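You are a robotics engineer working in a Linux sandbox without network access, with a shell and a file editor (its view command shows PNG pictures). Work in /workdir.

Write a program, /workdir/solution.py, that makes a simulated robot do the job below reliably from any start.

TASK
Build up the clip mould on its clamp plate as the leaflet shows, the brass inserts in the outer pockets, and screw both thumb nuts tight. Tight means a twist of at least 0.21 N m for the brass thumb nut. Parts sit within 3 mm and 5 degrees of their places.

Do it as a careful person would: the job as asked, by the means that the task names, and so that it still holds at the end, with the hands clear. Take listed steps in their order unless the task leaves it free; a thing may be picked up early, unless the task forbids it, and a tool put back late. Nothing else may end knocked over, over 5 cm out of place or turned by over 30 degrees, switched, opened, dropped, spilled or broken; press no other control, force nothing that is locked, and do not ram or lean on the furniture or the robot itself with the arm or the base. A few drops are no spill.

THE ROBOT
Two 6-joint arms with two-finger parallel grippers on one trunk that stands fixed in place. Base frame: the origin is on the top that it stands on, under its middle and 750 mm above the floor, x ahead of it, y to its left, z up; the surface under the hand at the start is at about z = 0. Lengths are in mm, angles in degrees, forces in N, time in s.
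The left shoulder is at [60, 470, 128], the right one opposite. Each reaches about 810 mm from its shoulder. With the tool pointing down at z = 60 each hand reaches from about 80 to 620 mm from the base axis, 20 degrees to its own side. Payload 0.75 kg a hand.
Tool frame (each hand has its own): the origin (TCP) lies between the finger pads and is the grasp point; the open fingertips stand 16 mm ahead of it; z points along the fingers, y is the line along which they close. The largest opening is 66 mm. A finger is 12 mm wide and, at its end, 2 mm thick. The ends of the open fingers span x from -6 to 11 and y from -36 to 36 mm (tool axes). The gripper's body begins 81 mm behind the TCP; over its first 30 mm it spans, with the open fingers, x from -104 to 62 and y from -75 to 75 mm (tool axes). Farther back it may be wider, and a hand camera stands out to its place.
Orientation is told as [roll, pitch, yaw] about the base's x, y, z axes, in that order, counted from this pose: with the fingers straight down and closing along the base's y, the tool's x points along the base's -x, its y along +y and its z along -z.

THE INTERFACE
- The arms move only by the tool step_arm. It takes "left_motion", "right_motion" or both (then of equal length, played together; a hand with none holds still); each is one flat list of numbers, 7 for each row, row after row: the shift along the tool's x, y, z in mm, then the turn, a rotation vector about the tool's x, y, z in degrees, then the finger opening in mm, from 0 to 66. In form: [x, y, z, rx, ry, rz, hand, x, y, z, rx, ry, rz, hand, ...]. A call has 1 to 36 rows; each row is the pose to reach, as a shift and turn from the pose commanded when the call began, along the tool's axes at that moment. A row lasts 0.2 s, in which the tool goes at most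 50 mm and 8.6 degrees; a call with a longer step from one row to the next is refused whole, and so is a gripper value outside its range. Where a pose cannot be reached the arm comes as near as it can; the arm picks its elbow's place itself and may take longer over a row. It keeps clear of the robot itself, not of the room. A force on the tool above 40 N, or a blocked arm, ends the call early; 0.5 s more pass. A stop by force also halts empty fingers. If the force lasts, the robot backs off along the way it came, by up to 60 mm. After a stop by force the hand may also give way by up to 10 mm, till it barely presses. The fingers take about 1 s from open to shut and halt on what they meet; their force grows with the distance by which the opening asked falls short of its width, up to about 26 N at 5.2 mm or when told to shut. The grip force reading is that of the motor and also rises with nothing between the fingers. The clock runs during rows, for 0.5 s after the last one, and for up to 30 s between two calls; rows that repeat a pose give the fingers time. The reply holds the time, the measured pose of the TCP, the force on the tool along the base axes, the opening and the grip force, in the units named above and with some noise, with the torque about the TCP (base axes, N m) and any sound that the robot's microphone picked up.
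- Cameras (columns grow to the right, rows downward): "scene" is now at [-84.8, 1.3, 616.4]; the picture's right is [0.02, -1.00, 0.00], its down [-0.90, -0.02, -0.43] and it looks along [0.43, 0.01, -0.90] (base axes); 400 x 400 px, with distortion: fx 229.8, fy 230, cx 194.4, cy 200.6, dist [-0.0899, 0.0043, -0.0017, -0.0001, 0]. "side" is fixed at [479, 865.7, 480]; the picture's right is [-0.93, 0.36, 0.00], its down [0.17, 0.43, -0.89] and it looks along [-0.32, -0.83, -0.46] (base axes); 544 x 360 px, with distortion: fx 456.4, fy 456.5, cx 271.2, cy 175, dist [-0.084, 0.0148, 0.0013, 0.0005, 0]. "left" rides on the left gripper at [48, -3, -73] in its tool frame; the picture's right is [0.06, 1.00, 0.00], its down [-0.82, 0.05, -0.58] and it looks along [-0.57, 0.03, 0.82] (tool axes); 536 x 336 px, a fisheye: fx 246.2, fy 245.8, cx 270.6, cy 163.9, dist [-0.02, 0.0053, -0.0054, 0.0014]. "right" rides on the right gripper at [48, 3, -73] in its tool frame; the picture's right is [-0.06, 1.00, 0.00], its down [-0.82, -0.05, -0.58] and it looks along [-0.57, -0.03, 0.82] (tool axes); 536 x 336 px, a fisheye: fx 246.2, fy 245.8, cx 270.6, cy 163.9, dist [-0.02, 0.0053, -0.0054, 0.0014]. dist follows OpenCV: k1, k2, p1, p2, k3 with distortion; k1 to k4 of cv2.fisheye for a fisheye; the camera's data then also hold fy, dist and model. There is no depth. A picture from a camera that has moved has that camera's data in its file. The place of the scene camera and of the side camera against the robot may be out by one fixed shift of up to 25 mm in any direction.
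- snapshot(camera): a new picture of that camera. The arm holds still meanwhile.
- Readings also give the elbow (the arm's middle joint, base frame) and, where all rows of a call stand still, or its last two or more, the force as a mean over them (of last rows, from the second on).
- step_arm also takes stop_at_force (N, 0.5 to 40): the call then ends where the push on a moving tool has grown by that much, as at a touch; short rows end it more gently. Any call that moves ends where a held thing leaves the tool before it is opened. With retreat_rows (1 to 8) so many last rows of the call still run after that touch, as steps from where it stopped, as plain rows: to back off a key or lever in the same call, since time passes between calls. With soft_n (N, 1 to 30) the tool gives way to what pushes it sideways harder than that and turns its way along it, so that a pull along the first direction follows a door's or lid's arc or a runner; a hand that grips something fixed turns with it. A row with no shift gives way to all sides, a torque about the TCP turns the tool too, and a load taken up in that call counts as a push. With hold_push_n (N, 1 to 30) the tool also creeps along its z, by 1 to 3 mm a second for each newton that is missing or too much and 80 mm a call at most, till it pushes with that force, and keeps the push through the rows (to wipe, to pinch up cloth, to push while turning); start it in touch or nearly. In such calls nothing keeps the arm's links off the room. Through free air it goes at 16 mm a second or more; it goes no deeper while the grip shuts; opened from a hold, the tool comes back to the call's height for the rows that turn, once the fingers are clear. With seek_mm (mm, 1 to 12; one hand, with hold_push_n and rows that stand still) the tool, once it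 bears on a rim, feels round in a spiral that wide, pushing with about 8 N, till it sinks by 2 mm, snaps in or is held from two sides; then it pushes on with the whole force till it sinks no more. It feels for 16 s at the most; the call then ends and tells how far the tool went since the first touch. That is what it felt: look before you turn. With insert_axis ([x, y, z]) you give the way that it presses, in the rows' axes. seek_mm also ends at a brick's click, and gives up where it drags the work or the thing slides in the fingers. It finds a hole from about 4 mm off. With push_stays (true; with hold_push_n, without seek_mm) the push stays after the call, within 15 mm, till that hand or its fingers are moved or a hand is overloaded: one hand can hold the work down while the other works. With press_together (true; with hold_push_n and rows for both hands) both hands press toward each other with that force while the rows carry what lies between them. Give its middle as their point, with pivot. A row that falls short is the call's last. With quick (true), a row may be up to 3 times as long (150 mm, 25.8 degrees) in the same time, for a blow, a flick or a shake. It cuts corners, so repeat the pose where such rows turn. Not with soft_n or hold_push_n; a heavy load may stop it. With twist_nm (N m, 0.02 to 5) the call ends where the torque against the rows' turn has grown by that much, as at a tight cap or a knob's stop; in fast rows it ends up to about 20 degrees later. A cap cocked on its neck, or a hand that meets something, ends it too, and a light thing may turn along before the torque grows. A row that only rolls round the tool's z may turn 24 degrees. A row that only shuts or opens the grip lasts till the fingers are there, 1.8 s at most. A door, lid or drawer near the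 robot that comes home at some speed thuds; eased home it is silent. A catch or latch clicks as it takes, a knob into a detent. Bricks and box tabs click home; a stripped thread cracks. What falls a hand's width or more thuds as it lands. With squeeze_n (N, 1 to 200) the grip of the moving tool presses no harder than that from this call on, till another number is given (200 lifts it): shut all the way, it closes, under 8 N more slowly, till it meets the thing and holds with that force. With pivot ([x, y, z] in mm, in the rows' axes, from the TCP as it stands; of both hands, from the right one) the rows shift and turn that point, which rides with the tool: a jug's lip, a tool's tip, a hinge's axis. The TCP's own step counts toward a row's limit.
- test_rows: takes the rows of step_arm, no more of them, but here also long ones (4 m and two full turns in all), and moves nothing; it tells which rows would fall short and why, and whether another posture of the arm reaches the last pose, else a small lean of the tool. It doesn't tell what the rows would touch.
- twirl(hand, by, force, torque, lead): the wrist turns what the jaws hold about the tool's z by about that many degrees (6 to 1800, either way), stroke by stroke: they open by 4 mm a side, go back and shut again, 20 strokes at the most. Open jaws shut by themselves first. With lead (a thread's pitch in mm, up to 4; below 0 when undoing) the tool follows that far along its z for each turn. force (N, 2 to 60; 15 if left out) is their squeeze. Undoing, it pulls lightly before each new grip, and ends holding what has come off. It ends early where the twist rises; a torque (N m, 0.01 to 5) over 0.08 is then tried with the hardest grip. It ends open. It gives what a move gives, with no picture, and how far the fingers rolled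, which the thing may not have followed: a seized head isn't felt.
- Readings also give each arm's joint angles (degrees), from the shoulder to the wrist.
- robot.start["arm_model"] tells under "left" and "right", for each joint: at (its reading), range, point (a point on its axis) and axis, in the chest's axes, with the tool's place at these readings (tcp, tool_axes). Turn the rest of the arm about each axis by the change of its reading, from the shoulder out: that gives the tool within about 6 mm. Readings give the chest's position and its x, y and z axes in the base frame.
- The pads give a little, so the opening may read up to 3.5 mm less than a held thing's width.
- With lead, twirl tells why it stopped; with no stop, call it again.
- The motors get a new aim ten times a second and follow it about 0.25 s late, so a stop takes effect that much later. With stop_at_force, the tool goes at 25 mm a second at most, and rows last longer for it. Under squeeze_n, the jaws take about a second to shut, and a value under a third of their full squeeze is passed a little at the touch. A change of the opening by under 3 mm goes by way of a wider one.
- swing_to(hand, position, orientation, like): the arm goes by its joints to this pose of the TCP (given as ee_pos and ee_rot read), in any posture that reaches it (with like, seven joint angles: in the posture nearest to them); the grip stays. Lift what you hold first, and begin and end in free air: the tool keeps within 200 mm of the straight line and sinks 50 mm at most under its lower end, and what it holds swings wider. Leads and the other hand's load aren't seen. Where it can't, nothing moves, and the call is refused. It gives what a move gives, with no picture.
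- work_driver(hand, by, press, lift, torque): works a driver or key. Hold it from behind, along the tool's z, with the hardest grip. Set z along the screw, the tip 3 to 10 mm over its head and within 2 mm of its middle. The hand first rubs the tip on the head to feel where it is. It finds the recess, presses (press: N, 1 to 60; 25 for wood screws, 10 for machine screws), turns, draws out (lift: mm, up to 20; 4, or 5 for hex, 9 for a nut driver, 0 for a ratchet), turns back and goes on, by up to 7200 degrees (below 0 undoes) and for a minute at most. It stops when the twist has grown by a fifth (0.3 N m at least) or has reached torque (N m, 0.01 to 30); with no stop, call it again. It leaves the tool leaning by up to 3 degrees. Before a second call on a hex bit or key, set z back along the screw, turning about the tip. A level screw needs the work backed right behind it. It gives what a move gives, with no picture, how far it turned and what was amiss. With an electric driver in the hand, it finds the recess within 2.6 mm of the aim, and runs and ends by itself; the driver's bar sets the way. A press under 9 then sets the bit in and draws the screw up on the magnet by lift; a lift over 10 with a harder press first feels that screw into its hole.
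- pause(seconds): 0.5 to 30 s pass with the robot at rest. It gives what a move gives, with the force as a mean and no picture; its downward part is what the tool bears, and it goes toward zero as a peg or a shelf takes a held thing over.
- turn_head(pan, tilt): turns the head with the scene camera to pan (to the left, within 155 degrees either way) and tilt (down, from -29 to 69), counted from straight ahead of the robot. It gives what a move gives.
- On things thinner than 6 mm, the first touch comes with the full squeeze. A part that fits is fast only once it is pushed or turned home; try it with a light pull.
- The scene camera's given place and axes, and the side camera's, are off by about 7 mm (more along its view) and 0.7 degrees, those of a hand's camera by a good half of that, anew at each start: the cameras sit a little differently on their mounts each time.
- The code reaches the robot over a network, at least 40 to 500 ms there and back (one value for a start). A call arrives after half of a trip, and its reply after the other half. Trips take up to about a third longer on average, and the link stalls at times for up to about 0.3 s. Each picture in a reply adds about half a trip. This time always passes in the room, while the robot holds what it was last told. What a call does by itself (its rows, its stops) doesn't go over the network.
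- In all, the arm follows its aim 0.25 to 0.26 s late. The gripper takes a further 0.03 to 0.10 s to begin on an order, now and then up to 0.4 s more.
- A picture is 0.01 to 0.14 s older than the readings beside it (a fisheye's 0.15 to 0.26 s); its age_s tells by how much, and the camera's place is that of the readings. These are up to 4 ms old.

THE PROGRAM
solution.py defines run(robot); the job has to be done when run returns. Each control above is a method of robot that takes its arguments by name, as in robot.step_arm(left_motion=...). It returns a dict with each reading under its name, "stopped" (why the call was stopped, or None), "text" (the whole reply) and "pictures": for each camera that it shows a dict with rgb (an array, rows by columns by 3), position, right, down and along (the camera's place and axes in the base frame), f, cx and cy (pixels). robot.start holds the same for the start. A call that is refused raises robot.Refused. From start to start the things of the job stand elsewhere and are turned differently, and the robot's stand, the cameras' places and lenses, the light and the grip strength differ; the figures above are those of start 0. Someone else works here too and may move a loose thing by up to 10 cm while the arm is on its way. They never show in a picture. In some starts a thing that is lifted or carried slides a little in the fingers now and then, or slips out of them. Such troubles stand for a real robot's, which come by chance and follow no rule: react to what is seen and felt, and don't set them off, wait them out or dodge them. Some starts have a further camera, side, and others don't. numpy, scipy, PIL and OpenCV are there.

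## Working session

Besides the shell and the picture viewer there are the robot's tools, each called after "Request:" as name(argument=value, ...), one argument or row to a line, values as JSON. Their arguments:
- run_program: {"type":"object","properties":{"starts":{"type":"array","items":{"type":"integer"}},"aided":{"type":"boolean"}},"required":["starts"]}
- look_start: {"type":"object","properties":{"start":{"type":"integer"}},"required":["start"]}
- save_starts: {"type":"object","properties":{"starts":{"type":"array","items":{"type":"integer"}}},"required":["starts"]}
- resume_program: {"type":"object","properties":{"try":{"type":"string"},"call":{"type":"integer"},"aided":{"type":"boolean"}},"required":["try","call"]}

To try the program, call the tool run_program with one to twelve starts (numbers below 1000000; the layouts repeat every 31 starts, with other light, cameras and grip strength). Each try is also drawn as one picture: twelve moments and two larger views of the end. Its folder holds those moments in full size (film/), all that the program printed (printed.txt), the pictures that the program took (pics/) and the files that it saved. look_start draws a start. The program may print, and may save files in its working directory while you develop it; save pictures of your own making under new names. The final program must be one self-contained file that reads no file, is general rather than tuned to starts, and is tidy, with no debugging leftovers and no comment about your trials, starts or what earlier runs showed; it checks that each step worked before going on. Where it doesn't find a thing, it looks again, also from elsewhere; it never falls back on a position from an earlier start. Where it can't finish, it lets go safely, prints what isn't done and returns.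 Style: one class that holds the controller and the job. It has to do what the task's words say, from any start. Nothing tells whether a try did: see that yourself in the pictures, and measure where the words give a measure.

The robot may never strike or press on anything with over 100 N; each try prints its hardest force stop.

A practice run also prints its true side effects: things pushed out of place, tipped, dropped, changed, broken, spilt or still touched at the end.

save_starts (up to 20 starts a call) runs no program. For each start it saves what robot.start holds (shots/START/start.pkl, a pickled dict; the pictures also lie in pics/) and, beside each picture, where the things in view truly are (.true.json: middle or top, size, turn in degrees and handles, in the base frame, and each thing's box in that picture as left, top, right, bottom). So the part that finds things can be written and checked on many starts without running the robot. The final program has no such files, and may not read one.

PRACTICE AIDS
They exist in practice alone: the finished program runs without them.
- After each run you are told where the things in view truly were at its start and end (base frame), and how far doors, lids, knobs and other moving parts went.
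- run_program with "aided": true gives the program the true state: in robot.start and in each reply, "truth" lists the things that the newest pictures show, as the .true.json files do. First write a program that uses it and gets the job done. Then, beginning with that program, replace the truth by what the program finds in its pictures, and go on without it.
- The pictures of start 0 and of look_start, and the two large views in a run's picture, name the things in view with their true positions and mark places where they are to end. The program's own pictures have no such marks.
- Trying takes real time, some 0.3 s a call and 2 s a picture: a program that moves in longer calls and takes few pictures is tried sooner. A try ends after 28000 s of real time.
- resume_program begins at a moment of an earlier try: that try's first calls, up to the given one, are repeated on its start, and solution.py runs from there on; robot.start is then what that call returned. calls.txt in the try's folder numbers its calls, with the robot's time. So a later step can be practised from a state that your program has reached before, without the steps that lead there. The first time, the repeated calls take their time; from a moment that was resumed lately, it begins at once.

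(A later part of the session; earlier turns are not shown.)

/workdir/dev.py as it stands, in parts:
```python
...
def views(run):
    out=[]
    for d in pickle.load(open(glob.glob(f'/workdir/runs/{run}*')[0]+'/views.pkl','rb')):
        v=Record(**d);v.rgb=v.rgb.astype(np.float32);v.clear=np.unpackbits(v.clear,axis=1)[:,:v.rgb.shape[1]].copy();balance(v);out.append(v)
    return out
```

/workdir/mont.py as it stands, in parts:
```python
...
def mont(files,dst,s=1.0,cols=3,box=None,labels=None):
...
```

```bash
cd /workdir && cat src/z_job.py
```

```text
# ---------------------------------------------------------------- the controller and the job

class Trouble(Exception):
    """A step did not work."""


TRAVEL_Z = 170.0

# A joint stops short of its aim by a sag and half a dead band, both of which grow with the load on the
# shoulder. These are learnt along with the error in the pose that the robot holds as its command.
COMMAND, SAGS, PLAYS, BY_LOAD = slice(0, 6), slice(6, 12), slice(12, 18), slice(18, 20)
FRICTION = np.array([0] * 6 + [0, 0.1, -0.13, 0.05, -0.11, 0] + [0.14, 0.37, 0.41, 0.08, 0.24, 0.18] + [-2.05, 1.0])
FRICTION_SPREAD = np.array([2, 2, 3, 0.4, 0.4, 0.2] + [0.02, 0.3, 0.2, 0.08, 0.1, 0.02]
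                           + [0.05, 0.2, 0.12, 0.04, 0.08, 0.06] + [0.5, 0.3])


class MouldBuilder:
    def __init__(self, robot):
        self.robot = robot
        start = robot.start
        self.state = np.zeros(60)
        self.doubt = np.diag(np.r_[ARM_SPREAD, ARM_SPREAD, np.ones(6)] ** 2)
        self.arms = [Record(name=name, side=side, chain=arm_chain(start["arm_model"][name], start["chest position"]),
                            errors=slice(first, first + 27), jaws=66.0, held=None, parked=False, looked_from=np.eye(4),
                            way=np.zeros(6), friction=FRICTION.copy(), friction_doubt=np.diag(FRICTION_SPREAD ** 2))
                     for name, side, first in (("left", 1, 0), ("right", -1, 27))]
        self.read(start)
        for arm in self.arms:
            arm.aim = solve(lambda q: forward(arm.chain, q), pose(arm.T_read[:3, 3] + (0, 0, 7)) @ DOWN, arm.q)[0]
            view = make_view(start["pictures"][arm.name])
            found = locate(view, finger_model(arm.opening), inverse(view.T) @ arm.T_read, (4, 4, 4, 0.25, 0.25, 0.25))
            arm.mount = inverse(found.T)
        self.built = clamp_plate_items()

    # ------------------------------------------------------------ where things are

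    def read(self, reply):
        self.reply = reply
        for arm in self.arms:
            G = pose(reply[arm.name + "_ee_pos"])
            G[:3, :3] = Rotation.from_euler("xyz", reply[arm.name + "_ee_rot"], degrees=True).as_matrix()
            arm.T_read = G = G @ DOWN
            arm.opening = reply[arm.name + "_opening"]
            q = np.array(reply[arm.name + "_joint angles"], float)[JOINTS]
            T, J = forward(arm.chain, q)
            weight = 1 / np.array([0.1, 0.1, 0.1, 0.06, 0.06, 0.06])
            miss, J = np.r_[G[:3, 3] - T[:3, 3], twist(G @ inverse(T))[3:]] * weight, J * weight[:, None]
            arm.q = q + np.linalg.solve(J.T @ J + np.eye(6) / 0.04 ** 2, J.T @ miss)

    def kinematics(self, arm):
        return lambda q: true_tool(arm.chain, self.state[arm.errors], q)

    def tool(self, arm):
        return self.kinematics(arm)(arm.q)[0]

    def mount(self, arm, state=None):
        return arm.mount @ pose(*(self.state if state is None else state)[arm.errors][MOUNT].reshape(2, 3))

    def camera(self, arm, state=None):
        state = self.state if state is None else state
        return true_tool(arm.chain, state[arm.errors], arm.q)[0] @ self.mount(arm, state)

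    def place(self, slot, z=0.0, state=None):
        x, y, yaw = (self.state if state is None else state)[slot]
        return upright(x, y, z, yaw)

    def assume(self, slot, place, spread):
        """Starts the estimate of the mould or of a part anew."""
        self.state[slot] = place[0, 3], place[1, 3], yaw_of(place)
        self.doubt[slot, :] = self.doubt[:, slot] = 0
        self.doubt[slot, slot] = np.diag(np.square(spread))

    def look(self, arm):
        view = make_view(self.robot.snapshot(camera=arm.name)["pictures"][arm.name])
        way = twist(inverse(arm.looked_from) @ arm.T_read)
        keep = np.exp(-(np.linalg.norm(way[:3]) + np.linalg.norm(way[3:]) + 5) / 150)
        rest = np.arange(60)[arm.errors][REST]
        self.state[rest] *= keep
        self.doubt[rest, :] *= keep
        self.doubt[:, rest] *= keep
        self.doubt[rest, rest] += (1 - keep ** 2) * ARM_SPREAD[REST] ** 2
        arm.looked_from = arm.T_read
        view.T = self.camera(arm)
        mask_fingers(view, arm.mount, arm.opening)
        return view

    def sight(self, arm, view, shape, slot, z=0.0, least=0.55):
        """Finds the mould or a standing part in a view, and learns from it about that and about the arm."""
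        prior = inverse(self.camera(arm)) @ self.place(slot, z)
        H = np.zeros((6, 60))
        for i in np.r_[arm.errors, slot]:
            state = self.state + 0.01 * (np.arange(60) == i)
            H[:, i] = twist(inverse(self.camera(arm, state) @ prior) @ self.place(slot, z, state)) / 0.01
        S = H @ self.doubt @ H.T + np.diag([0.15, 0.15, 0.3, 0.15, 0.15, 0.05]) ** 2
        found = locate(view, shape, prior, S, [(arm.held.kind.shape, arm.held.T)] if arm.held else [])
        if found.share < least or found.count < 15:
            return False
        step = twist(inverse(prior) @ found.T)
        gain = self.doubt @ H.T @ np.linalg.inv(S)
        change = gain @ step
        self.state += change
        self.doubt -= gain @ (S - found.cov) @ gain.T
        self.doubt += np.diag(0.03 * change) ** 2
        view.T = self.camera(arm)
        return True

    def sight_held(self, arm, view):
        """Finds the held part, whose pose is kept in the camera's frame."""
        held = arm.held
        found = locate(view, held.kind.shape, held.T, (1, 0.7, 1, 1, 1.5, 0.01 if held.kind.round else 1))
        held.T = found.T
        return found.share > 0.5

    # ------------------------------------------------------------ moving

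    def send(self, arm, aims, **options):
        """Commands a run of joint aims, in as many rows and calls as the limits ask for."""
        rows, last = [], arm.aim
        for aim in aims:
            step = twist(inverse(forward(arm.chain, last)[0]) @ forward(arm.chain, aim)[0])
            count = int(max(np.linalg.norm(step[:3]) / 46, np.linalg.norm(step[3:]) / 8.2)) + 1
            rows += [last + (aim - last) * i / count for i in range(1, count + 1)]
            last = aim
        while rows:
            back = inverse(forward(arm.chain, arm.aim)[0])
            motion = []
            while rows and len(motion) < 36 and (not motion or np.linalg.norm(motion[-1][3:6]) < 165):
                arm.aim = rows.pop(0)
                motion.append([*twist(back @ forward(arm.chain, arm.aim)[0]), arm.jaws])
            self.play_rows(arm, motion, **options)

    def play_rows(self, arm, motion, **options):
        self.read(self.robot.step_arm(**{arm.name + "_motion": np.ravel(motion).tolist()}, **options))
        reason = self.reply.get("stopped") or next((key for key in self.reply if "out of reach" in key), None)
        if reason:
            self.lose_command(arm)
            raise Trouble(reason)

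    def roll(self, arm, by, pace=20.0):
        """Rolls the wrist alone, clockwise as seen from above, and gives the torque that it then bears."""
        count = int(abs(by) / pace) + 1
        arm.aim = arm.aim + (np.arange(6) == 5) * by * -arm.side
        self.play_rows(arm, [(0, 0, 0, 0, 0, by * min(i / count, 1), arm.jaws) for i in range(1, count + 3)])
        return self.reply[arm.name + "_ft_torque"][2]

    def lose_command(self, arm):
        """After a call that went its own way, guesses the robot's command from where the arm is."""
        arm.aim, arm.way = arm.q + self.band(arm, arm.q)[0], np.zeros(6)
        arm.friction_doubt[COMMAND, COMMAND] += np.diag([8, 8, 12, 1.2, 1.2, 0.6]) ** 2

    def load(self, arm, q):
        upper, fore = np.sin(np.radians([q[1] + 11, q[1] + q[2] + 11]))
        return (0.55 * upper + 0.45 * fore) * (1 + (arm.held.kind.weight if arm.held else 0))

    def band(self, arm, q):
        """The middle and the half width of each joint's dead band, in the posture q."""
        sag, play = np.outer(arm.friction[BY_LOAD] * self.load(arm, q), np.arange(6) == 1)
        return arm.friction[SAGS] + sag, np.maximum(arm.friction[PLAYS] + play, 0.03)

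    def lead(self, arm, path):
        """The aims for a joint path: each joint is led by its dead band on the side to which it goes."""
        last, aims = arm.q.copy(), []
        for q in path:
            going = np.abs(q - last) > 0.04
            arm.way = np.where(going, np.sign(q - last), arm.way)
            last = np.where(going, q, last)
            sag, play = self.band(arm, q)
            aims.append(q + sag + arm.way * play)
        return aims

    def follow(self, arm, path, hold=2, free=True, **options):
        before, aims = arm.q.copy(), self.lead(arm, path)
        self.send(arm, aims + aims[-1:] * hold, **options)
        if free:
            self.learn_friction(arm, before)

    def learn_friction(self, arm, before):
        """Learns from where the joints that moved have come to rest."""
        went = np.abs(arm.q - before) > 0.4
        if not went.any():
            return
        T, J = forward(arm.chain, arm.q)
        per_move, lever = np.linalg.inv(J), np.eye(6)
        lever[:3, 3:] = np.radians(np.cross(np.eye(3), T[:3, 3] - (300, 0, 100))).T
        by_load = np.outer(np.arange(6) == 1, (1, arm.way[1])) * self.load(arm, arm.q)
        H = np.c_[-per_move @ lever, np.eye(6), np.diag(arm.way), by_load][went]
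        sag, play = self.band(arm, arm.q)
        miss = (arm.aim - arm.q - sag - arm.way * play)[went]
        P = arm.friction_doubt + np.diag(FRICTION_SPREAD ** 2) * 0.002
        S = H @ P @ H.T + (0.6 * per_move[:, :3] @ per_move[:, :3].T + 0.02 * np.eye(6))[np.ix_(went, went)]
        S *= max(1, miss @ np.linalg.solve(S, miss) / 20)
        gain = P @ H.T @ np.linalg.inv(S)
        arm.friction, arm.friction_doubt = arm.friction + gain @ miss, P - gain @ H @ P
        arm.aim = arm.aim + per_move @ lever @ arm.friction[COMMAND]
        arm.friction[COMMAND] = 0

    def joints_for(self, arm, goal, margin=4):
        """The joint angles that reach goal with the elbow up, or None."""
        offset = goal[:2, 3] - arm.chain.points[0, :2]
        guess = arm.chain.at.copy()
        home = arm.chain.home[:2, 3] - arm.chain.points[0, :2]
        swing = wrap(np.degrees(np.arctan2(offset[1], offset[0]) - np.arctan2(home[1], home[0])))
        guess[0] += swing * arm.chain.axes[0, 2]
        guess[5] = wrap(guess[5] + (yaw_of(goal) - yaw_of(arm.chain.home) - swing) * np.sign(arm.chain.axes[5, 2]))
        q, short = solve(self.kinematics(arm), goal, guess)
        q[5] = wrap(q[5])
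        inside = (q > arm.chain.limits[:, 0] + margin) & (q < arm.chain.limits[:, 1] - margin)
        return q if short < 0.1 and inside.all() else None

    def straight(self, arm, goal, pace=25.0, q=None):
        """The joint path of a straight move, from q or from where the arm is."""
        kinematics, path = self.kinematics(arm), [arm.q if q is None else q]
        here = kinematics(path[0])[0]
        step = twist(inverse(here) @ goal)
        count = int(max(np.linalg.norm(step[:3]) / pace, np.linalg.norm(step[3:]) / 8)) + 1
        for share in np.arange(1, count + 1) / count:
            T = leaned(arm.chain, here @ pose(step[:3] * share, step[3:] * share), LONGEST_REACH)
            path.append(solve(kinematics, T, path[-1])[0])
        return path[1:]

    def move(self, arm, goal, pace=25.0, **options):
        self.follow(arm, self.straight(arm, goal, pace), **options)

    def travel(self, arm, goal, level=TRAVEL_Z):
        """Rises, swings over at a safe height and comes down on goal."""
        def raised(T):
            return leaned(arm.chain, pose((0, 0, max(level - T[2, 3], 0))) @ T)
        kinematics, here, goal = self.kinematics(arm), self.tool(arm), leaned(arm.chain, goal)
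        path = self.straight(arm, raised(here), 30) if here[2, 3] < level - 10 else []
        first, last = path[-1] if path else arm.q, self.joints_for(arm, raised(goal))
        if last is None:
            raise Trouble("a place is out of reach")
        count = int(max(np.abs(last - first) / (4.5, 5, 5, 7, 7, 7))) + 1
        for share in np.arange(1, count + 1) / count:
            q = first + (last - first) * share
            path.append(solve(kinematics, raised(kinematics(q)[0]), q)[0])
        if goal[2, 3] < level:
            path += self.straight(arm, goal, 30, last)
        self.follow(arm, path, hold=3)

    def settle(self, arm, goal, point, within, tries=5):
        """Nudges single joints until a point of the tool is at its goal: across, in height and in turn."""
        scale = 1 / np.array([within[0], within[0], within[1], within[2], within[2], within[2]])
        for _ in range(tries):
            T, J = self.kinematics(arm)(arm.q)
            miss = np.r_[moved(goal, point) - moved(T, point), twist(goal @ inverse(T))[3:]] * scale
            if max(np.hypot(*miss[:2]), abs(miss[2]), np.hypot(*miss[3:5]), abs(miss[5])) < 1:
                break
            J[:3] += np.radians(np.cross(J[3:].T, T[:3, :3] @ point)).T
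            J = J * scale[:, None]
            jitter = (J ** 2).sum(0) * np.array([0.05, 0.17, 0.14, 0.14, 0.14, 0.14]) ** 2
            best, step = np.inf, None
            for choice in range(1, 64):
                use = (choice >> np.arange(6)) % 2 > 0
                part = np.linalg.lstsq(J[:, use], miss, rcond=None)[0]
                cost = ((J[:, use] @ part - miss) ** 2).sum() + jitter[use].sum()
                if cost < best:
                    best, step = cost, np.zeros(6)
                    step[use] = part
            self.nudge(arm, step)

    def nudge(self, arm, step):
        """Turns some joints a little, and leaves the aims of the others as they are."""
        way, (sag, play) = np.sign(step), self.band(arm, arm.q)
        aim = arm.q + step + sag + way * play
        further = way * np.maximum(way * aim, way * arm.aim + np.minimum(np.abs(step), 0.12))
        aim = np.where(way == arm.way, further, aim)
        arm.way = np.where(way != 0, way, arm.way)
        self.send(arm, [np.where(way != 0, aim, arm.aim)])

    def set_jaws(self, arm, opening, **options):
        arm.jaws = float(np.clip(opening, 0, 66))
        self.send(arm, [arm.aim] * 2, **options)

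    def relax(self, arm):
        """Takes the push out of all joints."""
        self.send(arm, [arm.q + self.band(arm, arm.q)[0]] * 2)

    def park(self, arm):
        if not arm.parked:
            self.travel(arm, upright(230, arm.side * 450, 280) @ DOWN)
            arm.parked = True

    def use(self, arm):
        """Clears the way for an arm."""
        self.park(self.arms[arm is self.arms[0]])
        arm.parked = False

    # ------------------------------------------------------------ getting to know the table

    def find_mould(self):
        """Finds the clamp plate roughly, with the head's camera."""
        plate = CLAMP_PLATE.stances[0]
        for pan, tilt in ((0, 60), (25, 55), (-25, 55)):
            self.robot.turn_head(pan=pan, tilt=tilt)
            view = make_view(self.robot.snapshot(camera="scene")["pictures"]["scene"])
            fits = [verify(view, plate, place) for _, place in guesses(view, ground_plan(view), plate)]
            best = max(fits, key=lambda found: found.share, default=None)
            if best and best.share > 0.5:
                return view, best.T
        raise Trouble("the clamp plate is not to be seen")

    def viewpoint(self, arm, point, z, turn):
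        """A pose of the tool at height z from which its camera sees a point on the table."""
        foot = arm.chain.points[0, :2]
        heading = np.arctan2(*(point - foot)[::-1]) + np.radians(turn)
        at = point - (0.27 * z - 30) * np.array([np.cos(heading), np.sin(heading)])
        if np.linalg.norm(at - foot) > 550:
            at = foot + unit(at - foot) * 550
            heading = np.arctan2(*(point - at)[::-1]) + np.radians(np.clip(turn, -12, 12))
        return upright(*at, z, np.degrees(heading)) @ DOWN

    def calibrate(self, arm):
        """Learns how an arm's readings err by looking at the mould from several sides."""
        self.use(arm)
        seen = 0
        for z, turn in ((250, 0), (190, 70), (165, -70), (220, 35), (220, -35), (300, 0)):
            self.travel(arm, self.viewpoint(arm, self.state[MOULD][:2], z, turn))
            seen += self.sight(arm, self.look(arm), model(self.built), MOULD)
            if seen == 3:
                return
        raise Trouble("the clamp plate is not to be seen")

    # ------------------------------------------------------------ handling

    def pick(self, arm, part, place, grip):
        width = part.size[1] if abs(grip[1, 1]) > 0.7 or part.round else part.size[0]
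        arm.jaws = min(width + 18, 66.0)
        self.assume(PART, place, (8, 8, 0.01 if part.round else 3))
        self.travel(arm, pose((0, 0, 125 - grip[2, 3] - part.rest)) @ place @ grip)
        self.sight(arm, self.look(arm), part.shape, PART, part.rest)
        above = pose((0, 0, part.size[2] - part.tips + 8))
        self.move(arm, above @ self.place(PART, part.rest) @ grip, hold=3)
        self.sight(arm, self.look(arm), part.shape, PART, part.rest)
        place = self.place(PART, part.rest)
        self.settle(arm, leaned(arm.chain, above @ place @ grip, LONGEST_REACH), (0, 0, TIP_Z), (2, 5, 1.5))
        self.move(arm, pose((0, 0, 0.5)) @ place @ grip, 10)
        self.settle(arm, place @ grip, (0, 0, TIP_Z), (1.3, 1.2, 1.2))
        say('gripping at', twist(inverse(place @ grip) @ self.tool(arm)))
        self.set_jaws(arm, 0)
        if abs(arm.opening + 1.5 - width) > 4:
            raise Trouble("the grip is empty")
        arm.held = Record(kind=part, T=inverse(self.camera(arm)) @ place)
        self.move(arm, pose((0, 0, 30)) @ place @ grip, 10, hold=3)
        self.sight_held(arm, self.look(arm))

    def set_down(self, arm, place):
        self.travel(arm, self.carrying(arm, pose((0, 0, 60)) @ place))
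        self.sight_held(arm, self.look(arm))
        self.move(arm, self.carrying(arm, pose((0, 0, 6)) @ place), 12)
        self.settle(arm, self.carrying(arm, pose((0, 0, 6)) @ place), (0, 0, TIP_Z), (3, 3, 1))
        self.move(arm, self.carrying(arm, pose((0, 0, -3)) @ place), 3, free=False)
        say('set down', self.offset(arm, place))
        place = self.camera(arm) @ arm.held.T
        self.release(arm)
        return upright(*place[:2, 3], 0, yaw_of(place))

    def carrying(self, arm, place):
        """The tool's pose that puts the held part at place."""
        return place @ inverse(self.mount(arm) @ arm.held.T)

    def offset(self, arm, seat):
        """Where the held part is, as seen from its seat."""
        return twist(inverse(seat) @ self.camera(arm) @ arm.held.T)

    def stir(self, arm, size, turn):
        """Bears down by the shoulder, and rubs the held part about by the waist and the wrist."""
        J = self.kinematics(arm)(arm.q)[1]
        across, (sag, play) = np.linalg.norm(J[:2], axis=0), self.band(arm, arm.q)
        share = np.arange(1, 29) / 28
        swell = np.minimum(0.35 + share, 1)
        angle = 2 * np.pi * 4 * share
        aims = np.tile(arm.q + sag, (30, 1))
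        aims[:, 1] += play[1] + (2.5 + size) / abs(J[2, 1])
        aims[:28, 0] += np.sin(angle) * (play[0] + swell * 2 * size / across[0])
        aims[:28, 4] += np.cos(angle * 1.25) * (play[4] + swell * size / across[4])
        aims[:28, 5] += np.sin(angle * 0.75) * (play[5] + swell * turn)
        arm.way = np.array([0, 1, 0, 0, 0, 0.0])
        self.send(arm, aims)

    def lower(self, arm, seat):
        """Lowers the held part on to its seat, and feels it in wherever it catches."""
        part = arm.held.kind
        stops = [z - seat[2, 3] for z in part.catches]
        for z in stops:
            if self.offset(arm, seat)[2] > z + 8:
                self.move(arm, self.carrying(arm, seat @ pose((0, 0, z + 2))), 8)
            self.move(arm, self.carrying(arm, seat @ pose((0, 0, z - 4))), 3, free=False)
            say('at', z, self.offset(arm, seat))
            for size in (1.5, 2.5, 3.5):
                if self.offset(arm, seat)[2] < z - 2:
                    break
                self.stir(arm, size, 0 if part.round else 0.4 * size)
                say('  stirred', size, self.offset(arm, seat))
            else:
                if self.offset(arm, seat)[2] > z - 2:
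                    return False
        self.move(arm, self.carrying(arm, seat @ pose((0, 0, -4))), 6, free=False)
        say('down', self.offset(arm, seat))
        return self.offset(arm, seat)[2] < 2

    def fit_part(self, arm, seat_at, yaw):
        part = arm.held.kind
        def seat():
            return self.place(MOULD) @ upright(*seat_at, yaw)
        def observe():
            view = self.look(arm)
            self.sight_held(arm, view)
            self.sight(arm, view, model(self.built), MOULD)
            say('seen', self.offset(arm, seat()))
        top = part.catches[0] - seat_at[2]
        if part.size[0] > 120:
            self.travel(arm, self.carrying(arm, pose((-115, 0, top + 15)) @ seat()))
            observe()
            self.move(arm, self.carrying(arm, seat() @ pose((0, 0, top + 10))))
        else:
            self.travel(arm, self.carrying(arm, seat() @ pose((0, 0, max(top + 15, 70 - seat_at[2])))))
            observe()
        self.move(arm, self.carrying(arm, seat() @ pose((0, 0, top + 6))), 8, hold=3)
        observe()
        self.settle(arm, self.carrying(arm, seat() @ pose((0, 0, top + 6))),
                    (self.mount(arm) @ arm.held.T)[:3, 3], (0.8, 4, 0.7), 3)
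        say('settled', self.offset(arm, seat()))
        done = self.lower(arm, seat())
        observe()
        return done

    def release(self, arm):
        self.relax(arm)
        self.set_jaws(arm, arm.opening + 12)
        arm.held = None
        self.move(arm, pose((0, 0, max(150 - self.tool(arm)[2, 3], 40))) @ self.tool(arm), 15, hold=3)
```

```bash
cd /workdir && for f in mk.sh dbg.py exp.py exp2.py dev.py cstat.py t_mould.py ov.py mont.py; do echo "=== $f"; cat $f; done; ls runs; ls runs/019_start1 runs/019_start4
```

```text
=== mk.sh
#!/bin/sh
cat src/[a-z]_*.py dbg.py ${1:-exp.py} > solution.py
=== dbg.py


# ======== development aids ========
import pickle, time
np.set_printoptions(precision=2, suppress=True, linewidth=200)
LOGF = open('dbg.txt', 'w'); FITS = []; CALLS = []
def say(*a): print(f'[{len(CALLS)}]', *a, file=LOGF, flush=True)
class Spy:
    def __init__(s, r): s.r = r; s.start = r.start; s.Refused = r.Refused
    def __getattr__(s, n):
        def f(**kw):
            rep = getattr(s.r, n)(**kw); CALLS.append((n, kw, {k: v for k, v in rep.items() if k != 'pictures'}))
            if rep.get('stopped'): say('STOPPED', n, rep['stopped'])
            for k in rep:
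                if 'reach' in k or 'sound' in k or 'hear' in k: say('NOTE', k, rep[k])
            return rep
        return f
_locate = locate
def locate(view, shape, start, doubt, others=()):
    r = _locate(view, shape, start, doubt, others)
    o = outline(view, shape, r.T, others)
    FITS.append((len(CALLS), o.pixels.astype(np.float32), o.weight.astype(np.float32), r.T.copy(), r.share))
    say('  fit', len(shape.edges), 'moved', twist(inverse(start) @ r.T), f'share {r.share:.2f} n {r.count:.0f} rms {r.rms:.2f} stray {r.stray:.1f} sd', np.sqrt(np.diag(r.cov)))
    return r
def dump(): pickle.dump((CALLS, FITS), open('log.pkl', 'wb'))
def truth(rep, name): return [t for t in rep['truth'] if name in t['name']]
def checkpoint(b, name, **extra):
    pickle.dump((len(CALLS), {k: v for k, v in b.__dict__.items() if k != 'robot'}, extra), open(f'cp_{name}.pkl', 'wb')); say('CHECKPOINT', name)
def restore(robot, path):
    n, d, extra = pickle.load(open(path, 'rb')); b = MouldBuilder.__new__(MouldBuilder); b.__dict__.update(d); b.robot = Spy(robot)
    for a in b.arms:
        if a.held: a.held.kind = [k for k in KINDS if k.name == a.held.kind.name][0]
    return b, extra
VIEWS=[]
_make_view=make_view
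def make_view(p):
    v=_make_view(p);v.call=len(CALLS);VIEWS.append(v);return v
def dump_views(): pickle.dump([dict(call=v.call,T=v.T,rgb=v.rgb.astype(np.uint8),f=v.f,c=v.c,k=v.k,fisheye=v.fisheye,clear=np.packbits(v.clear,axis=1)) for v in VIEWS],open('views.pkl','wb'))
=== exp.py
def calibrate(b):
    L,R=b.arms
    b.assume(MOULD,upright(266,0,0,90),(8,8,2))
    for a,o in ((R,L),(L,R)):
        b.travel(o,pose((250,o.side*420,260))@DOWN)
        for x,y,z,yaw in ((230,0,240,0),(266,60*a.side,170,-90*a.side),(310,30*a.side,140,180-20*a.side)):
            b.travel(a,upright(x,y,z,yaw)@DOWN);v=b.look(a);say(b.sight(a,v,model(b.built),MOULD),b.state[a.errors][:15],b.state[MOULD])
    b.travel(L,pose((250,420,260))@DOWN)
def grips(b,arm,part,place,options,dx=0):
    out=[]
    for y in options:
        g=upright(0,0,part.tips+TIP_Z,y)@DOWN@pose((-PAD_X+dx,0,0))
        g=inverse(place)@leaned(arm.chain,place@g)
        q=b.joints_for(arm,place@g)
        if q is not None and tilt_of(g)<8: out.append((abs(q[5]),y,g))
    return [o[2] for o in sorted(out,key=lambda o:o[0])]
def seat_yaw(b,arm,part,k,g,options):
    c=[]
    for y in options:
        T=b.place(MOULD)@upright(*part.seats[k][:2],part.catches[0]+12,y)@g
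        q=b.joints_for(arm,T)
        if q is not None and np.allclose(T,leaned(arm.chain,T,594)): c.append((abs(q[5]),y))
    return min(c)[1] if c else None
def park(b,arm):
    o=b.arms[arm is b.arms[0]]
    if abs(b.tool(o)[1,3])<400 or b.tool(o)[2,3]<200: b.travel(o,pose((250,o.side*420,260))@DOWN)
def do(b,arm,part,xyyaw,k,yaws=(0,180),syaws=(0,180),dx=0):
    park(b,arm)
    place=upright(xyyaw[0],xyyaw[1],part.rest,xyyaw[2]);g=grips(b,arm,part,place,yaws,dx)[0]
    say('=====',part.name,k,arm.name);b.pick(arm,part,place,g);say('open',arm.opening,'held',twist(b.mount(arm)@arm.held.T@g))
    sy=seat_yaw(b,arm,part,k,g,syaws)
    if sy is None:
        p=b.set_down(arm,upright(150,-50,0,0));rest=part.rest;part.rest=0
        try: return do(b,b.arms[arm is b.arms[0]],part,(p[0,3],p[1,3],yaw_of(p)),k,yaws,syaws,dx)
        finally: part.rest=rest
    ok=b.fit_part(arm,part.seats[k],sy);say('RESULT',part.name,ok)
    if not ok: raise Trouble('stuck')
    b.release(arm);b.built=b.built+shifted(part.items,part.seats[k])
    v=b.look(arm);b.sight(arm,v,model(b.built),MOULD)
    say('friction',arm.friction[6:])
    checkpoint(b,f'{part.name.split()[0]}{k}')
def steps(b):
    L,R=b.arms
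    return [(L,SPACER,(246,312,83),1),(L,SPACER,(117,246,73),0),(L,EJECTOR,(129,45,103),0,(0,180),(0,180),-4),(L,SPRING,(374,81,0),0,(0,),(90,-90)),(L,SPRING,(192,393,0),1,(0,),(90,-90)),
    (L,CORE,(368,326,-86),0),(R,BRASS_INSERT,(181,-133,-84),0),(R,BRASS_INSERT,(290,-225,-70),1),(R,BLACK_INSERT,(308,-179,-106),0),(R,BLACK_INSERT,(266,-273,-105),1),
    (R,COVER,(402,-75,-166),0),(R,BUSH,(108,-202,0),0),(R,RING,(450,-414,0),0),(R,WASHER,(442,-217,-4),0,(0,180),(0,180)),(R,WASHER,(436,-320,-4),1,(0,180),(0,180))]
def run(robot):
    b,_=restore(robot,'/workdir/runs/012_start0/cp_brass0.pkl')
    for a in b.arms: a.friction=FRICTION.copy();a.friction_doubt=np.diag(FRICTION_SPREAD**2);b.lose_command(a)
    try:
        for s in steps(b)[7:]: do(b,*s)
    except Trouble as t: print('trouble',t)
    finally: dump()
def run(robot):
    b,_=restore(robot,'/workdir/runs/014_start0/cp_washer1.pkl');L,R=b.arms
    try:
        arm=R;part=NUT;park(b,arm)
        place=upright(344,-357,0,0);g=grips(b,arm,part,place,(0,180),PAD_X)[0]
        b.pick(arm,part,place,g);say('open',arm.opening,'held',twist(b.mount(arm)@arm.held.T@g))
        sy=seat_yaw(b,arm,part,0,g,(0,90,180,270))
        def seat(): return b.place(MOULD)@upright(*part.seats[0],sy)
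        def observe():
            view=b.look(arm);b.sight_held(arm,view);b.sight(arm,view,model(b.built),MOULD);say('seen',b.offset(arm,seat()))
        top=STUD_TOP-95
        b.travel(arm,b.carrying(arm,seat()@pose((0,0,top+15))));observe()
        b.move(arm,b.carrying(arm,seat()@pose((0,0,top+6))),8,hold=3);observe()
        b.settle(arm,b.carrying(arm,seat()@pose((0,0,top+6))),(0,0,8),(.6,4,.7),3);say('settled',b.offset(arm,seat()))
        checkpoint(b,'hover',sy=sy)
        b.move(arm,b.carrying(arm,seat()@pose((0,0,top-6))),3,free=False);observe()
        b.stir(arm,1.0,0);observe()
        checkpoint(b,'on',sy=sy)
        for i in range(3):
            rep=b.robot.twirl(hand='right',by=720,lead=1.5,torque=0.3,force=15);b.read(rep);say(rep['text'][-600:] if i else rep['text']);say(b.offset(arm,seat()),arm.q,arm.opening);b.look(arm)
        checkpoint(b,'tw',sy=sy)
    except Trouble as t: print('trouble',t)
    finally: dump()
=== exp2.py
def run(robot):
    b=MouldBuilder(Spy(robot));L,R=b.arms
    try:
        b.park(L);b.park(R);scene,T=b.find_mould();say('mould',twist(T))
        b.assume(MOULD,T,(12,12,1.5))
        for a in sorted(b.arms,key=lambda a:-a.side*T[1,3]):
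            b.calibrate(a);say(a.name,b.state[a.errors][:15],b.state[MOULD])
            for x,y,yaw in ((300,20,90),(300,170,90),(300,320,90),(300,460,90),(400,240,0),(270,220,0),(130,220,0)):
                b.travel(a,upright(x,y*a.side,290,yaw*a.side)@DOWN);b.look(a)
        checkpoint(b,'swept')
    except Trouble as t: print('trouble',t)
    finally: dump();dump_views()
=== dev.py
import sys,glob,json,pickle,os
def _load():
    src=''.join(open(f).read() for f in sorted(glob.glob('/workdir/src/[a-y]_*.py')))
    exec(compile(src,'all','exec'),globals())
_load()
from mont import mont
def pic(f):
    d=json.load(open(f[:-4]+'.json')); d['rgb']=cv2.imread(f)[...,::-1]; return d
def draw(view,items,s=3,box=None,gamma=0.8):
    im=(255*(view.rgb[...,::-1]/255.)**gamma).astype(np.uint8)
    im=im.copy(); im[view.clear==0]=(im[view.clear==0]*0.75+np.array([30,0,0])).astype(np.uint8)
    im=cv2.resize(im,None,fx=s,fy=s,interpolation=cv2.INTER_CUBIC); allp=[]
    for k,(sh,T,oth) in enumerate(items):
        o=outline(view,sh,T,oth); allp.append(o.pixels)
        for p,w in zip(o.pixels,o.weight):
            cv2.circle(im,tuple(int(round(x*16)) for x in (p+.5)*s-.5),16,[(0,255,0),(255,0,255),(255,255,0),(0,128,255)][k%4] if w>0.29 else (0,0,255),-1,cv2.LINE_AA,4)
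    if box=='auto':
        p=np.vstack(allp)
        if len(p)==0: return im
        lo=np.maximum(p.min(0)-12,0);hi=p.max(0)+12; box=[*lo,*hi]
    if box is not None: im=im[int(box[1]*s):int(box[3]*s),int(box[0]*s):int(box[2]*s)]
    return im
np.set_printoptions(precision=2,suppress=True,linewidth=170)
def tool(rep,h):
    T=np.eye(4);T[:3,:3]=Rotation.from_euler('xyz',rep[h+'_ee_rot'],degrees=True).as_matrix()@DOWN[:3,:3];T[:3,3]=rep[h+'_ee_pos'];return T
def calib(d,h):
    v=make_view(d['pictures'][h]);C=inverse(tool(d,h))@v.T
    r=locate(v,finger_model(d[h+'_opening']),inverse(C),(4,4,4,.25,.25,.25))
    return C,inverse(r.T)
def refine(build,q,data,sig,reaches=(4,3,2,2,2),names=None):
    """data: list of [view,T]; joint dims+poses"""
    q=np.array(q,float);q0=q.copy();n=len(q)
    for reach in reaches:
        rows=[];rs=[]
        m=build(q);ms=[]
        for k in range(n):
            d=q.copy();d[k]+=1e-4;ms.append(build(d))
        for i,(v,T) in enumerate(data):
            o=outline(v,m,T);wh,me=edge_candidates(v,o,reach)
            vote=me/(1+(wh/(reach/3))**2)**2;p=vote.argmax(1);wh=wh[np.arange(len(p)),p];w=np.sqrt(vote.max(1)*o.weight)
            J=np.zeros((len(p),n+6*len(data)))
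            for k in range(n):
                o2=outline(v,ms[k],T)
                if len(o2.pixels)==len(o.pixels): J[:,k]=np.clip(((o2.pixels-o.pixels)*o.normal).sum(1)/1e-4,-20,20)
            J[:,n+6*i:n+6*i+6]=pixel_jacobian(v,o,T)
            rows.append(J*w[:,None]);rs.append(wh*w)
        J=np.vstack(rows)/.4;r=np.concatenate(rs)/.4
        S=np.r_[1/np.array(sig,float)**2,np.full(6*len(data),.02)]
        H=J.T@J+np.diag(S);x=np.linalg.solve(H,J.T@r-S*np.r_[q-q0,np.zeros(6*len(data))])
        q=q+x[:n]
        for i,d in enumerate(data): y=x[n+6*i:n+6*i+6];d[1]=d[1]@pose(y[:3],y[3:])
    sd=np.sqrt(np.diag(np.linalg.inv(H)))[:n]
    print('  '.join(f'{a}={b:.2f}({c:.2f})' for a,b,c in zip(names.split(),q,sd)),'rms',r.std()*.4)
    return q
def views(run):
    out=[]
    for d in pickle.load(open(glob.glob(f'/workdir/runs/{run}*')[0]+'/views.pkl','rb')):
        v=Record(**d);v.rgb=v.rgb.astype(np.float32);v.clear=np.unpackbits(v.clear,axis=1)[:,:v.rgb.shape[1]].copy();balance(v);out.append(v)
    return out
=== cstat.py
from dev import *
import collections
NAMES={'blue spacer block':SPACER,'yellow return spring':SPRING,'thick black washer':WASHER,'brass core insert':BRASS_INSERT,'black core insert':BLACK_INSERT,'red ejector plate':EJECTOR,'pocketed core plate':CORE,'cavity cover plate':COVER,'copper sprue bush':BUSH,'steel locating ring':RING,'brass thumb nut':NUT}
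def things(s):
    out={}
    for f in glob.glob(f'shots/{s}/pics/*.true.json'):
        for t in json.load(open(f))['things']: out[(t['name'],tuple(t['centre']))]=t
    return [(NAMES[t['name']],upright(*t['centre'][:2],t['foot_top_z'][0],t['yaw']),t) for t in out.values() if t['name'] in NAMES]
if __name__=='__main__':
  S=collections.defaultdict(list)
  for s in range(31):
    st=pickle.load(open(f'shots/{s}/start.pkl','rb'))
    for h in ('left','right'):
        v=make_view(st['pictures'][h]);mask_fingers(v,calib(st,h)[1],66)
        for k,T,t in things(s):
            P=inverse(v.T)@T
            if t['tilt'] or not in_sight(v,project(v,P[None,:3,3]),25).all() or np.linalg.norm(P[:3,3])>480: continue
            r=locate(v,k.shape,P,(9,9,3,1,1,.01 if k.round else 2))
            if r.share<.75 or r.count<12: continue
            top=9.5 if k is EJECTOR else k.size[2]
            a=np.linspace(0,6.28,24)
            pts=np.c_[np.cos(a)*k.size[0]*.37,np.sin(a)*k.size[1]*.37,a*0+top]
            px=project(v,moved(r.T,pts));ok=in_sight(v,px)
            if ok.mean()<.9: continue
            c=np.median(lookup(v.chan,px[None])[0],0);S[k.name].append([c[0],c[1]/c[0],c[2]/c[0]])
  for n,a in S.items():
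    a=np.array(a);print(f'{n:14}',len(a),*[np.percentile(a[:,i],[0,10,50,90,100]) for i in range(3)])
=== t_mould.py
from dev import *
import time
ims=[]
for s in range(31):
    st=pickle.load(open(f'shots/{s}/start.pkl','rb'));v=make_view(st['pictures']['scene']);t=time.time()
    plan=ground_plan(v);g=guesses(v,plan,CLAMP_PLATE.stances[0])
    r=[verify(v,CLAMP_PLATE.stances[0],T) for _,T in g]
    print(s,f'{time.time()-t:.1f}s',plan.xy.shape[:2],*[f'| {a:.2f} {x.T[:2,3].round()} {yaw_of(x.T):.0f} sh {x.share:.2f} m {x.merit:.0f} f {x.face:.2f} g {x.ground:.2f}' for (a,_),x in zip(g[:2],r)])
=== ov.py
# overlay fits: python ov.py RUN [from to] [scale]
import sys,pickle,glob,cv2,numpy as np
from mont import mont
run=glob.glob(f'/workdir/runs/{sys.argv[1]}*')[0]
CALLS,FITS=pickle.load(open(run+'/log.pkl','rb'))
sel=[int(x) for x in sys.argv[2].split(',')] if len(sys.argv)>2 and sys.argv[2]!='all' else None
s=float(sys.argv[3]) if len(sys.argv)>3 else 1.5
box=[int(x) for x in sys.argv[4].split(',')] if len(sys.argv)>4 else (90,0,450,260)
cols=int(sys.argv[5]) if len(sys.argv)>5 else 3
fs={int(f.split('/')[-1].split('_')[0]):f for f in glob.glob(run+'/pics/*.png')}
snaps=[i+1 for i,c in enumerate(CALLS) if c[0]=='snapshot'];keys=sorted(k for k in fs if k>0)[-len(snaps):]
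ims=[];lab=[]
for n,k in zip(snaps,keys):
    if sel and not (n in sel if len(sel)!=2 else sel[0]<=n<=sel[1]): continue
    im=cv2.imread(fs[k]);im=(255*(im/255.)**.8).astype(np.uint8);im=cv2.resize(im,None,fx=s,fy=s,interpolation=cv2.INTER_CUBIC)
    for j,f in enumerate([f for f in FITS if f[0]==n]):
        for p,w in zip(f[1],f[2]): cv2.circle(im,tuple(int(round(x*16)) for x in (p+.5)*s-.5),10,[(0,255,0),(255,0,255),(255,255,0),(0,128,255)][j%4],-1,cv2.LINE_AA,4)
    ims.append(im[int(box[1]*s):int(box[3]*s),int(box[0]*s):int(box[2]*s)].copy());lab.append(str(n))
mont(ims,'/workdir/v/a.png',1,cols,labels=lab)
=== mont.py
import sys,cv2,numpy as np,glob
def mont(files,dst,s=1.0,cols=3,box=None,labels=None):
    ims=[]
    for i,f in enumerate(files):
        im=cv2.imread(f) if isinstance(f,str) else f
        if box: im=im[box[1]:box[3],box[0]:box[2]]
        im=cv2.resize(im,None,fx=s,fy=s,interpolation=cv2.INTER_CUBIC if s>=1 else cv2.INTER_AREA)
        l=labels[i] if labels else (f.split('/')[-1][:-4] if isinstance(f,str) else str(i))
        cv2.putText(im,l,(4,14),0,0.5,(0,255,255),1); ims.append(im)
    H=max(i.shape[0] for i in ims);W=max(i.shape[1] for i in ims)
    ims=[np.pad(i,((0,H-i.shape[0]),(0,W-i.shape[1]),(0,0))) for i in ims]
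    while len(ims)%cols: ims.append(np.zeros_like(ims[0]))
    cv2.imwrite(dst,np.vstack([np.hstack(ims[i:i+cols]) for i in range(0,len(ims),cols)]))
003_start9
004_start0
005_start0
006_start0
006_start1
006_start8
007_start0
007_start8
008_start0
009_start0
010_start31
010_start62
010_start93
011_start0
012_start0
013_start0
014_start0
015_start0
016_start0
017_start0
018_start0
019_start1
019_start11
019_start14
019_start17
019_start27
019_start29
019_start4
019_start6
019_start7
runs/019_start1:
calls.txt
cp_swept.pkl
dbg.txt
film
film.png
log.pkl
pics
printed.txt
solution.py
views.pkl

runs/019_start4:
calls.txt
dbg.txt
film
film.png
log.pkl
pics
printed.txt
solution.py
views.pkl
```

View /workdir/start0/pics/000_scene.png

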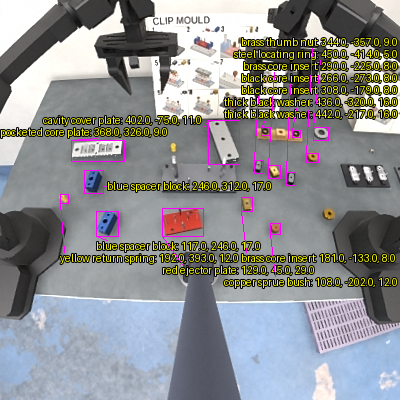

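View /workdir/start0/pics/000_side.png

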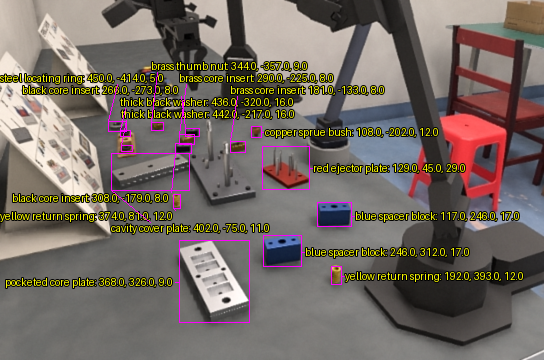

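```bash
cd /workdir && for s in 1 6 7 14 27 29; do echo "== $s"; cut -c1-190 runs/019_start$s/dbg.txt | grep -v "moved \[-*0*\.\?" | head -30; grep fit runs/019_start$s/dbg.txt | cut -c1-130 | tail -6; tail -1 runs/019_start$s/calls.txt | cut -c1-100; done
```

```text
== 1
[4] mould [276.99  11.35   0.     0.     0.    89.54]
[10] left [-0.93  0.08  0.12  0.3  -0.29 -1.51  0.08  0.01  0.02  0.02  0.06 -0.02  0.01 -0.01  0.  ] [274.25   3.13  89.85]
[32] right [-0.58  0.02 -0.41  0.95 -1.21  1.57  0.06  0.04  0.01  0.02  0.14  0.05  0.    0.01 -0.  ] [271.42   1.13  90.21]
[46] CHECKPOINT swept
[6]   fit 710 moved [-8.71  8.85  1.09  0.12 -0.17  0.98] share 0.91 n 264 rms 0.30 stray 1.0 sd [0.2  0.14 0.44 0.19 0.22 0.1 ]
[8]   fit 710 moved [-1.38  0.11  0.46 -0.32  0.13  0.02] share 0.92 n 243 rms 0.32 stray 1.1 sd [0.14 0.13 0.32 0.19 0.18 0.09]
[10]   fit 710 moved [-0.   -0.29 -0.24 -0.07 -0.06 -0.05] share 0.89 n 235 rms 0.32 stray 0.4 sd [0.14 0.12 0.26 0.13 0.14 0.08]
[28]   fit 710 moved [-14.78   7.08  -3.31   0.04   2.03   2.26] share 0.92 n 249 rms 0.32 stray 1.2 sd [0.24 0.15 0.51 0.19 0.18 
[30]   fit 710 moved [ 0.55 -0.97  0.18 -0.46 -0.06 -0.05] share 0.91 n 248 rms 0.30 stray 1.0 sd [0.15 0.12 0.29 0.13 0.13 0.08]
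[32]   fit 710 moved [-0.34  0.41 -0.07 -0.07 -0.08  0.01] share 0.93 n 234 rms 0.33 stray 0.6 sd [0.13 0.12 0.27 0.16 0.16 0.08]
46 116.8 s snapshot
== 6
[4] mould [214.38 -46.85   0.     0.     0.    89.78]
[10] right [ 0.66  0.18  0.05 -2.4  -1.78  0.6  -0.04  0.01  0.01 -0.04  0.03 -0.07 -0.01 -0.    0.  ] [219.86 -51.58  90.16]
[31] left [-1.59 -0.18 -0.03  2.96  1.2  -0.21  0.03  0.01 -0.    0.03 -0.    0.04 -0.    0.    0.  ] [218.02 -50.93  90.15]
[46] CHECKPOINT swept
[6]   fit 710 moved [-13.25  11.84   0.78   2.61   0.7    0.61] share 0.89 n 247 rms 0.34 stray 1.4 sd [0.24 0.15 0.5  0.18 0.19 0
[8]   fit 710 moved [ 1.36 -0.51  0.17  0.1  -0.15 -0.06] share 0.95 n 292 rms 0.33 stray 0.8 sd [0.14 0.12 0.29 0.13 0.13 0.08]
[10]   fit 710 moved [-0.5   0.16 -0.23  0.08  0.06  0.04] share 0.88 n 241 rms 0.31 stray 0.5 sd [0.12 0.12 0.26 0.14 0.15 0.08]
[27]   fit 710 moved [-6.36 -8.16 -0.65 -2.75  0.35 -0.47] share 0.95 n 276 rms 0.29 stray 1.4 sd [0.22 0.14 0.46 0.17 0.2  0.09]
[29]   fit 710 moved [ 0.21 -0.39  0.46 -0.56 -0.17  0.11] share 0.91 n 252 rms 0.33 stray 1.5 sd [0.13 0.14 0.3  0.17 0.15 0.09]
[31]   fit 710 moved [ 0.39  0.05 -0.24 -0.02  0.05 -0.12] share 0.93 n 253 rms 0.33 stray 0.7 sd [0.14 0.12 0.25 0.13 0.12 0.08]
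46 108.8 s snapshot
== 7
[4] mould [291.82 -10.78   0.     0.     0.    88.57]
[10] right [-2.13  0.04  0.3  -1.21  0.78 -0.64  0.01 -0.    0.06  0.07 -0.    0.46  0.    0.02 -0.  ] [281.27 -10.58  88.87]
[31] left [ 0.54  0.52  0.08 -3.63  2.51  0.03  0.03 -0.    0.06  0.16 -0.39  0.72  0.04 -0.01 -0.  ] [259.88   1.82  89.68]
[46] CHECKPOINT swept
[6]   fit 710 moved [17.71 32.26  1.81  0.59 -1.57  2.15] share 0.92 n 264 rms 0.36 stray 1.5 sd [0.21 0.14 0.48 0.19 0.2  0.1 ]
[8]   fit 710 moved [ 2.8  -1.08  0.18 -0.39 -0.07 -0.1 ] share 0.95 n 276 rms 0.31 stray 1.7 sd [0.14 0.13 0.28 0.13 0.13 0.08]
[10]   fit 710 moved [ 0.13 -0.84 -0.15 -0.14  0.28  0.02] share 0.90 n 248 rms 0.32 stray 1.0 sd [0.13 0.12 0.26 0.14 0.14 0.08]
[27]   fit 710 moved [-15.03  33.36   6.44   1.91   4.17   0.09] share 0.89 n 228 rms 0.34 stray 3.3 sd [0.21 0.15 0.48 0.2  0.19 
[29]   fit 710 moved [-2.22  1.42 -0.47  0.01  0.56  0.18] share 0.87 n 232 rms 0.33 stray 1.7 sd [0.14 0.14 0.31 0.18 0.17 0.09]
[31]   fit 710 moved [-1.18  0.14 -0.27  0.01  0.19 -0.05] share 0.89 n 230 rms 0.29 stray 0.8 sd [0.15 0.12 0.27 0.12 0.14 0.08]
46 124.4 s snapshot
== 14
[4] mould [277.61  51.17   0.     0.     0.    89.22]
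[10] left [ 0.53 -0.01 -0.07  0.27 -1.99 -4.38  0.03  0.01 -0.    0.06  0.02 -0.15 -0.02  0.04 -0.  ] [269.23  48.32  90.78]
[32] right [-0.63 -0.13 -0.14  0.82 -1.2   0.26 -0.07 -0.02  0.    0.   -0.06  0.05  0.03  0.05 -0.  ] [270.17  49.28  90.75]
[46] CHECKPOINT swept
[6]   fit 710 moved [15.58  8.74 -1.38  0.97 -1.93  6.58] share 0.92 n 246 rms 0.29 stray 2.3 sd [0.25 0.14 0.49 0.17 0.19 0.09]
[8]   fit 710 moved [ 0.31 -0.39  0.45 -0.48 -0.02 -0.  ] share 0.92 n 245 rms 0.34 stray 1.1 sd [0.14 0.13 0.31 0.17 0.16 0.09]
[10]   fit 710 moved [ 0.08 -1.69 -0.52 -0.15  0.05  0.07] share 0.92 n 232 rms 0.33 stray 1.2 sd [0.15 0.11 0.26 0.12 0.14 0.08]
[28]   fit 710 moved [-10.08   4.56  -4.25  -0.     1.81   0.6 ] share 0.90 n 217 rms 0.33 stray 0.7 sd [0.41 0.18 0.67 0.18 0.2  
[30]   fit 710 moved [-0.04 -2.61  0.1  -0.45  0.23 -0.01] share 0.93 n 275 rms 0.32 stray 1.3 sd [0.14 0.13 0.3  0.14 0.13 0.08]
[32]   fit 710 moved [-0.45 -0.66 -0.45 -0.02  0.11  0.  ] share 0.91 n 222 rms 0.31 stray 0.7 sd [0.14 0.13 0.29 0.22 0.18 0.09]
46 108.3 s snapshot
== 27
[4] mould [274.5  -11.25   0.     0.     0.    90.36]
[10] right [-1.27  0.04  0.16  0.19  1.05 -0.65 -0.    0.    0.03  0.04 -0.05  0.21  0.01  0.02 -0.  ] [268.91  -3.48  90.2 ]
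[31] left [-0.26  0.15  0.06  0.54  0.33 -1.01  0.09  0.07  0.07  0.05 -0.09  0.26  0.02 -0.01  0.  ] [263.41  -0.6   90.53]
[46] CHECKPOINT swept
[6]   fit 710 moved [17.99 11.4   1.19 -0.45 -0.82  0.41] share 0.91 n 281 rms 0.36 stray 1.1 sd [0.2  0.14 0.43 0.18 0.19 0.09]
[8]   fit 710 moved [ 1.03 -3.04 -0.16 -0.68  0.11 -0.02] share 0.92 n 250 rms 0.34 stray 1.8 sd [0.16 0.13 0.3  0.13 0.15 0.08]
[10]   fit 710 moved [ 0.21 -0.36  0.06 -0.02 -0.04 -0.01] share 0.91 n 232 rms 0.31 stray 0.3 sd [0.13 0.12 0.26 0.17 0.16 0.08]
[27]   fit 710 moved [ 2.64  2.41  1.33 -0.57  0.05  1.23] share 0.93 n 255 rms 0.26 stray 0.8 sd [0.22 0.14 0.46 0.16 0.17 0.09]
[29]   fit 710 moved [-1.89  1.01  0.66 -0.03  0.42  0.08] share 0.93 n 247 rms 0.31 stray 1.4 sd [0.13 0.13 0.31 0.18 0.17 0.09]
[31]   fit 710 moved [-0.6  -0.03 -0.31  0.07  0.15 -0.01] share 0.92 n 228 rms 0.31 stray 0.6 sd [0.15 0.12 0.27 0.12 0.14 0.08]
46 127.7 s snapshot
== 29
[4] mould [268.26  59.35   0.     0.     0.    89.25]
[10] left [ 0.02 -0.09  0.1  -1.16 -1.14  1.55  0.09  0.01  0.02 -0.02  0.04  0.17 -0.02  0.04 -0.  ] [271.46  53.    89.08]
[32] right [ 0.33  0.13 -0.18  0.1  -2.83  2.43 -0.15 -0.05 -0.01 -0.02  0.16  0.04 -0.04 -0.05  0.  ] [270.98  51.42  89.8 ]
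[46] CHECKPOINT swept
[6]   fit 710 moved [-2.3  11.29 -1.56  1.69 -0.58 -1.9 ] share 0.93 n 277 rms 0.28 stray 1.0 sd [0.2  0.15 0.44 0.19 0.18 0.09]
[8]   fit 710 moved [-1.5  -0.83  0.45 -0.08  0.21  0.07] share 0.89 n 251 rms 0.32 stray 0.9 sd [0.14 0.14 0.31 0.16 0.16 0.09]
[10]   fit 710 moved [-0.44 -1.86 -0.02 -0.06 -0.04 -0.01] share 0.92 n 239 rms 0.32 stray 1.4 sd [0.15 0.12 0.28 0.13 0.13 0.08]
[28]   fit 710 moved [-26.69   4.44  -2.93   0.61   3.09   2.75] share 0.91 n 205 rms 0.32 stray 1.8 sd [0.45 0.2  0.72 0.16 0.19 
[30]   fit 710 moved [ 1.86 -0.26 -1.1  -0.02 -0.44 -0.  ] share 0.93 n 277 rms 0.31 stray 1.3 sd [0.15 0.12 0.3  0.13 0.13 0.08]
[32]   fit 710 moved [ 0.76  0.77  0.18 -0.17  0.09  0.03] share 0.92 n 252 rms 0.34 stray 1.2 sd [0.12 0.12 0.26 0.15 0.14 0.08]
46 124.1 s snapshot
```

```bash
cd /workdir && cat > t1.py <<'E'
from dev import *
V=views('019_start1')
print([(v.call,v.T[:3,3].round()) for v in V])
ims=[v.rgb[...,::-1].astype(np.uint8) for v in V[2:]]
mont(ims,'v/a.png',0.6,5)
E
python t1.py
```

```text
[(0, array([322., 445., 358.])), (0, array([ 252., -466.,  400.])), (4, array([-77.,  -0., 623.])), (6, array([220., 270., 327.])), (8, array([202., 181., 265.])), (10, array([299., 260., 241.])), (13, array([293., -10., 372.])), (15, array([302., 124., 367.])), (17, array([304., 272., 366.])), (19, array([303., 412., 367.])), (21, array([353., 238., 365.])), (23, array([222., 216., 364.])), (25, array([ 82., 218., 367.])), (28, array([196.,  -9., 311.]))]
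```

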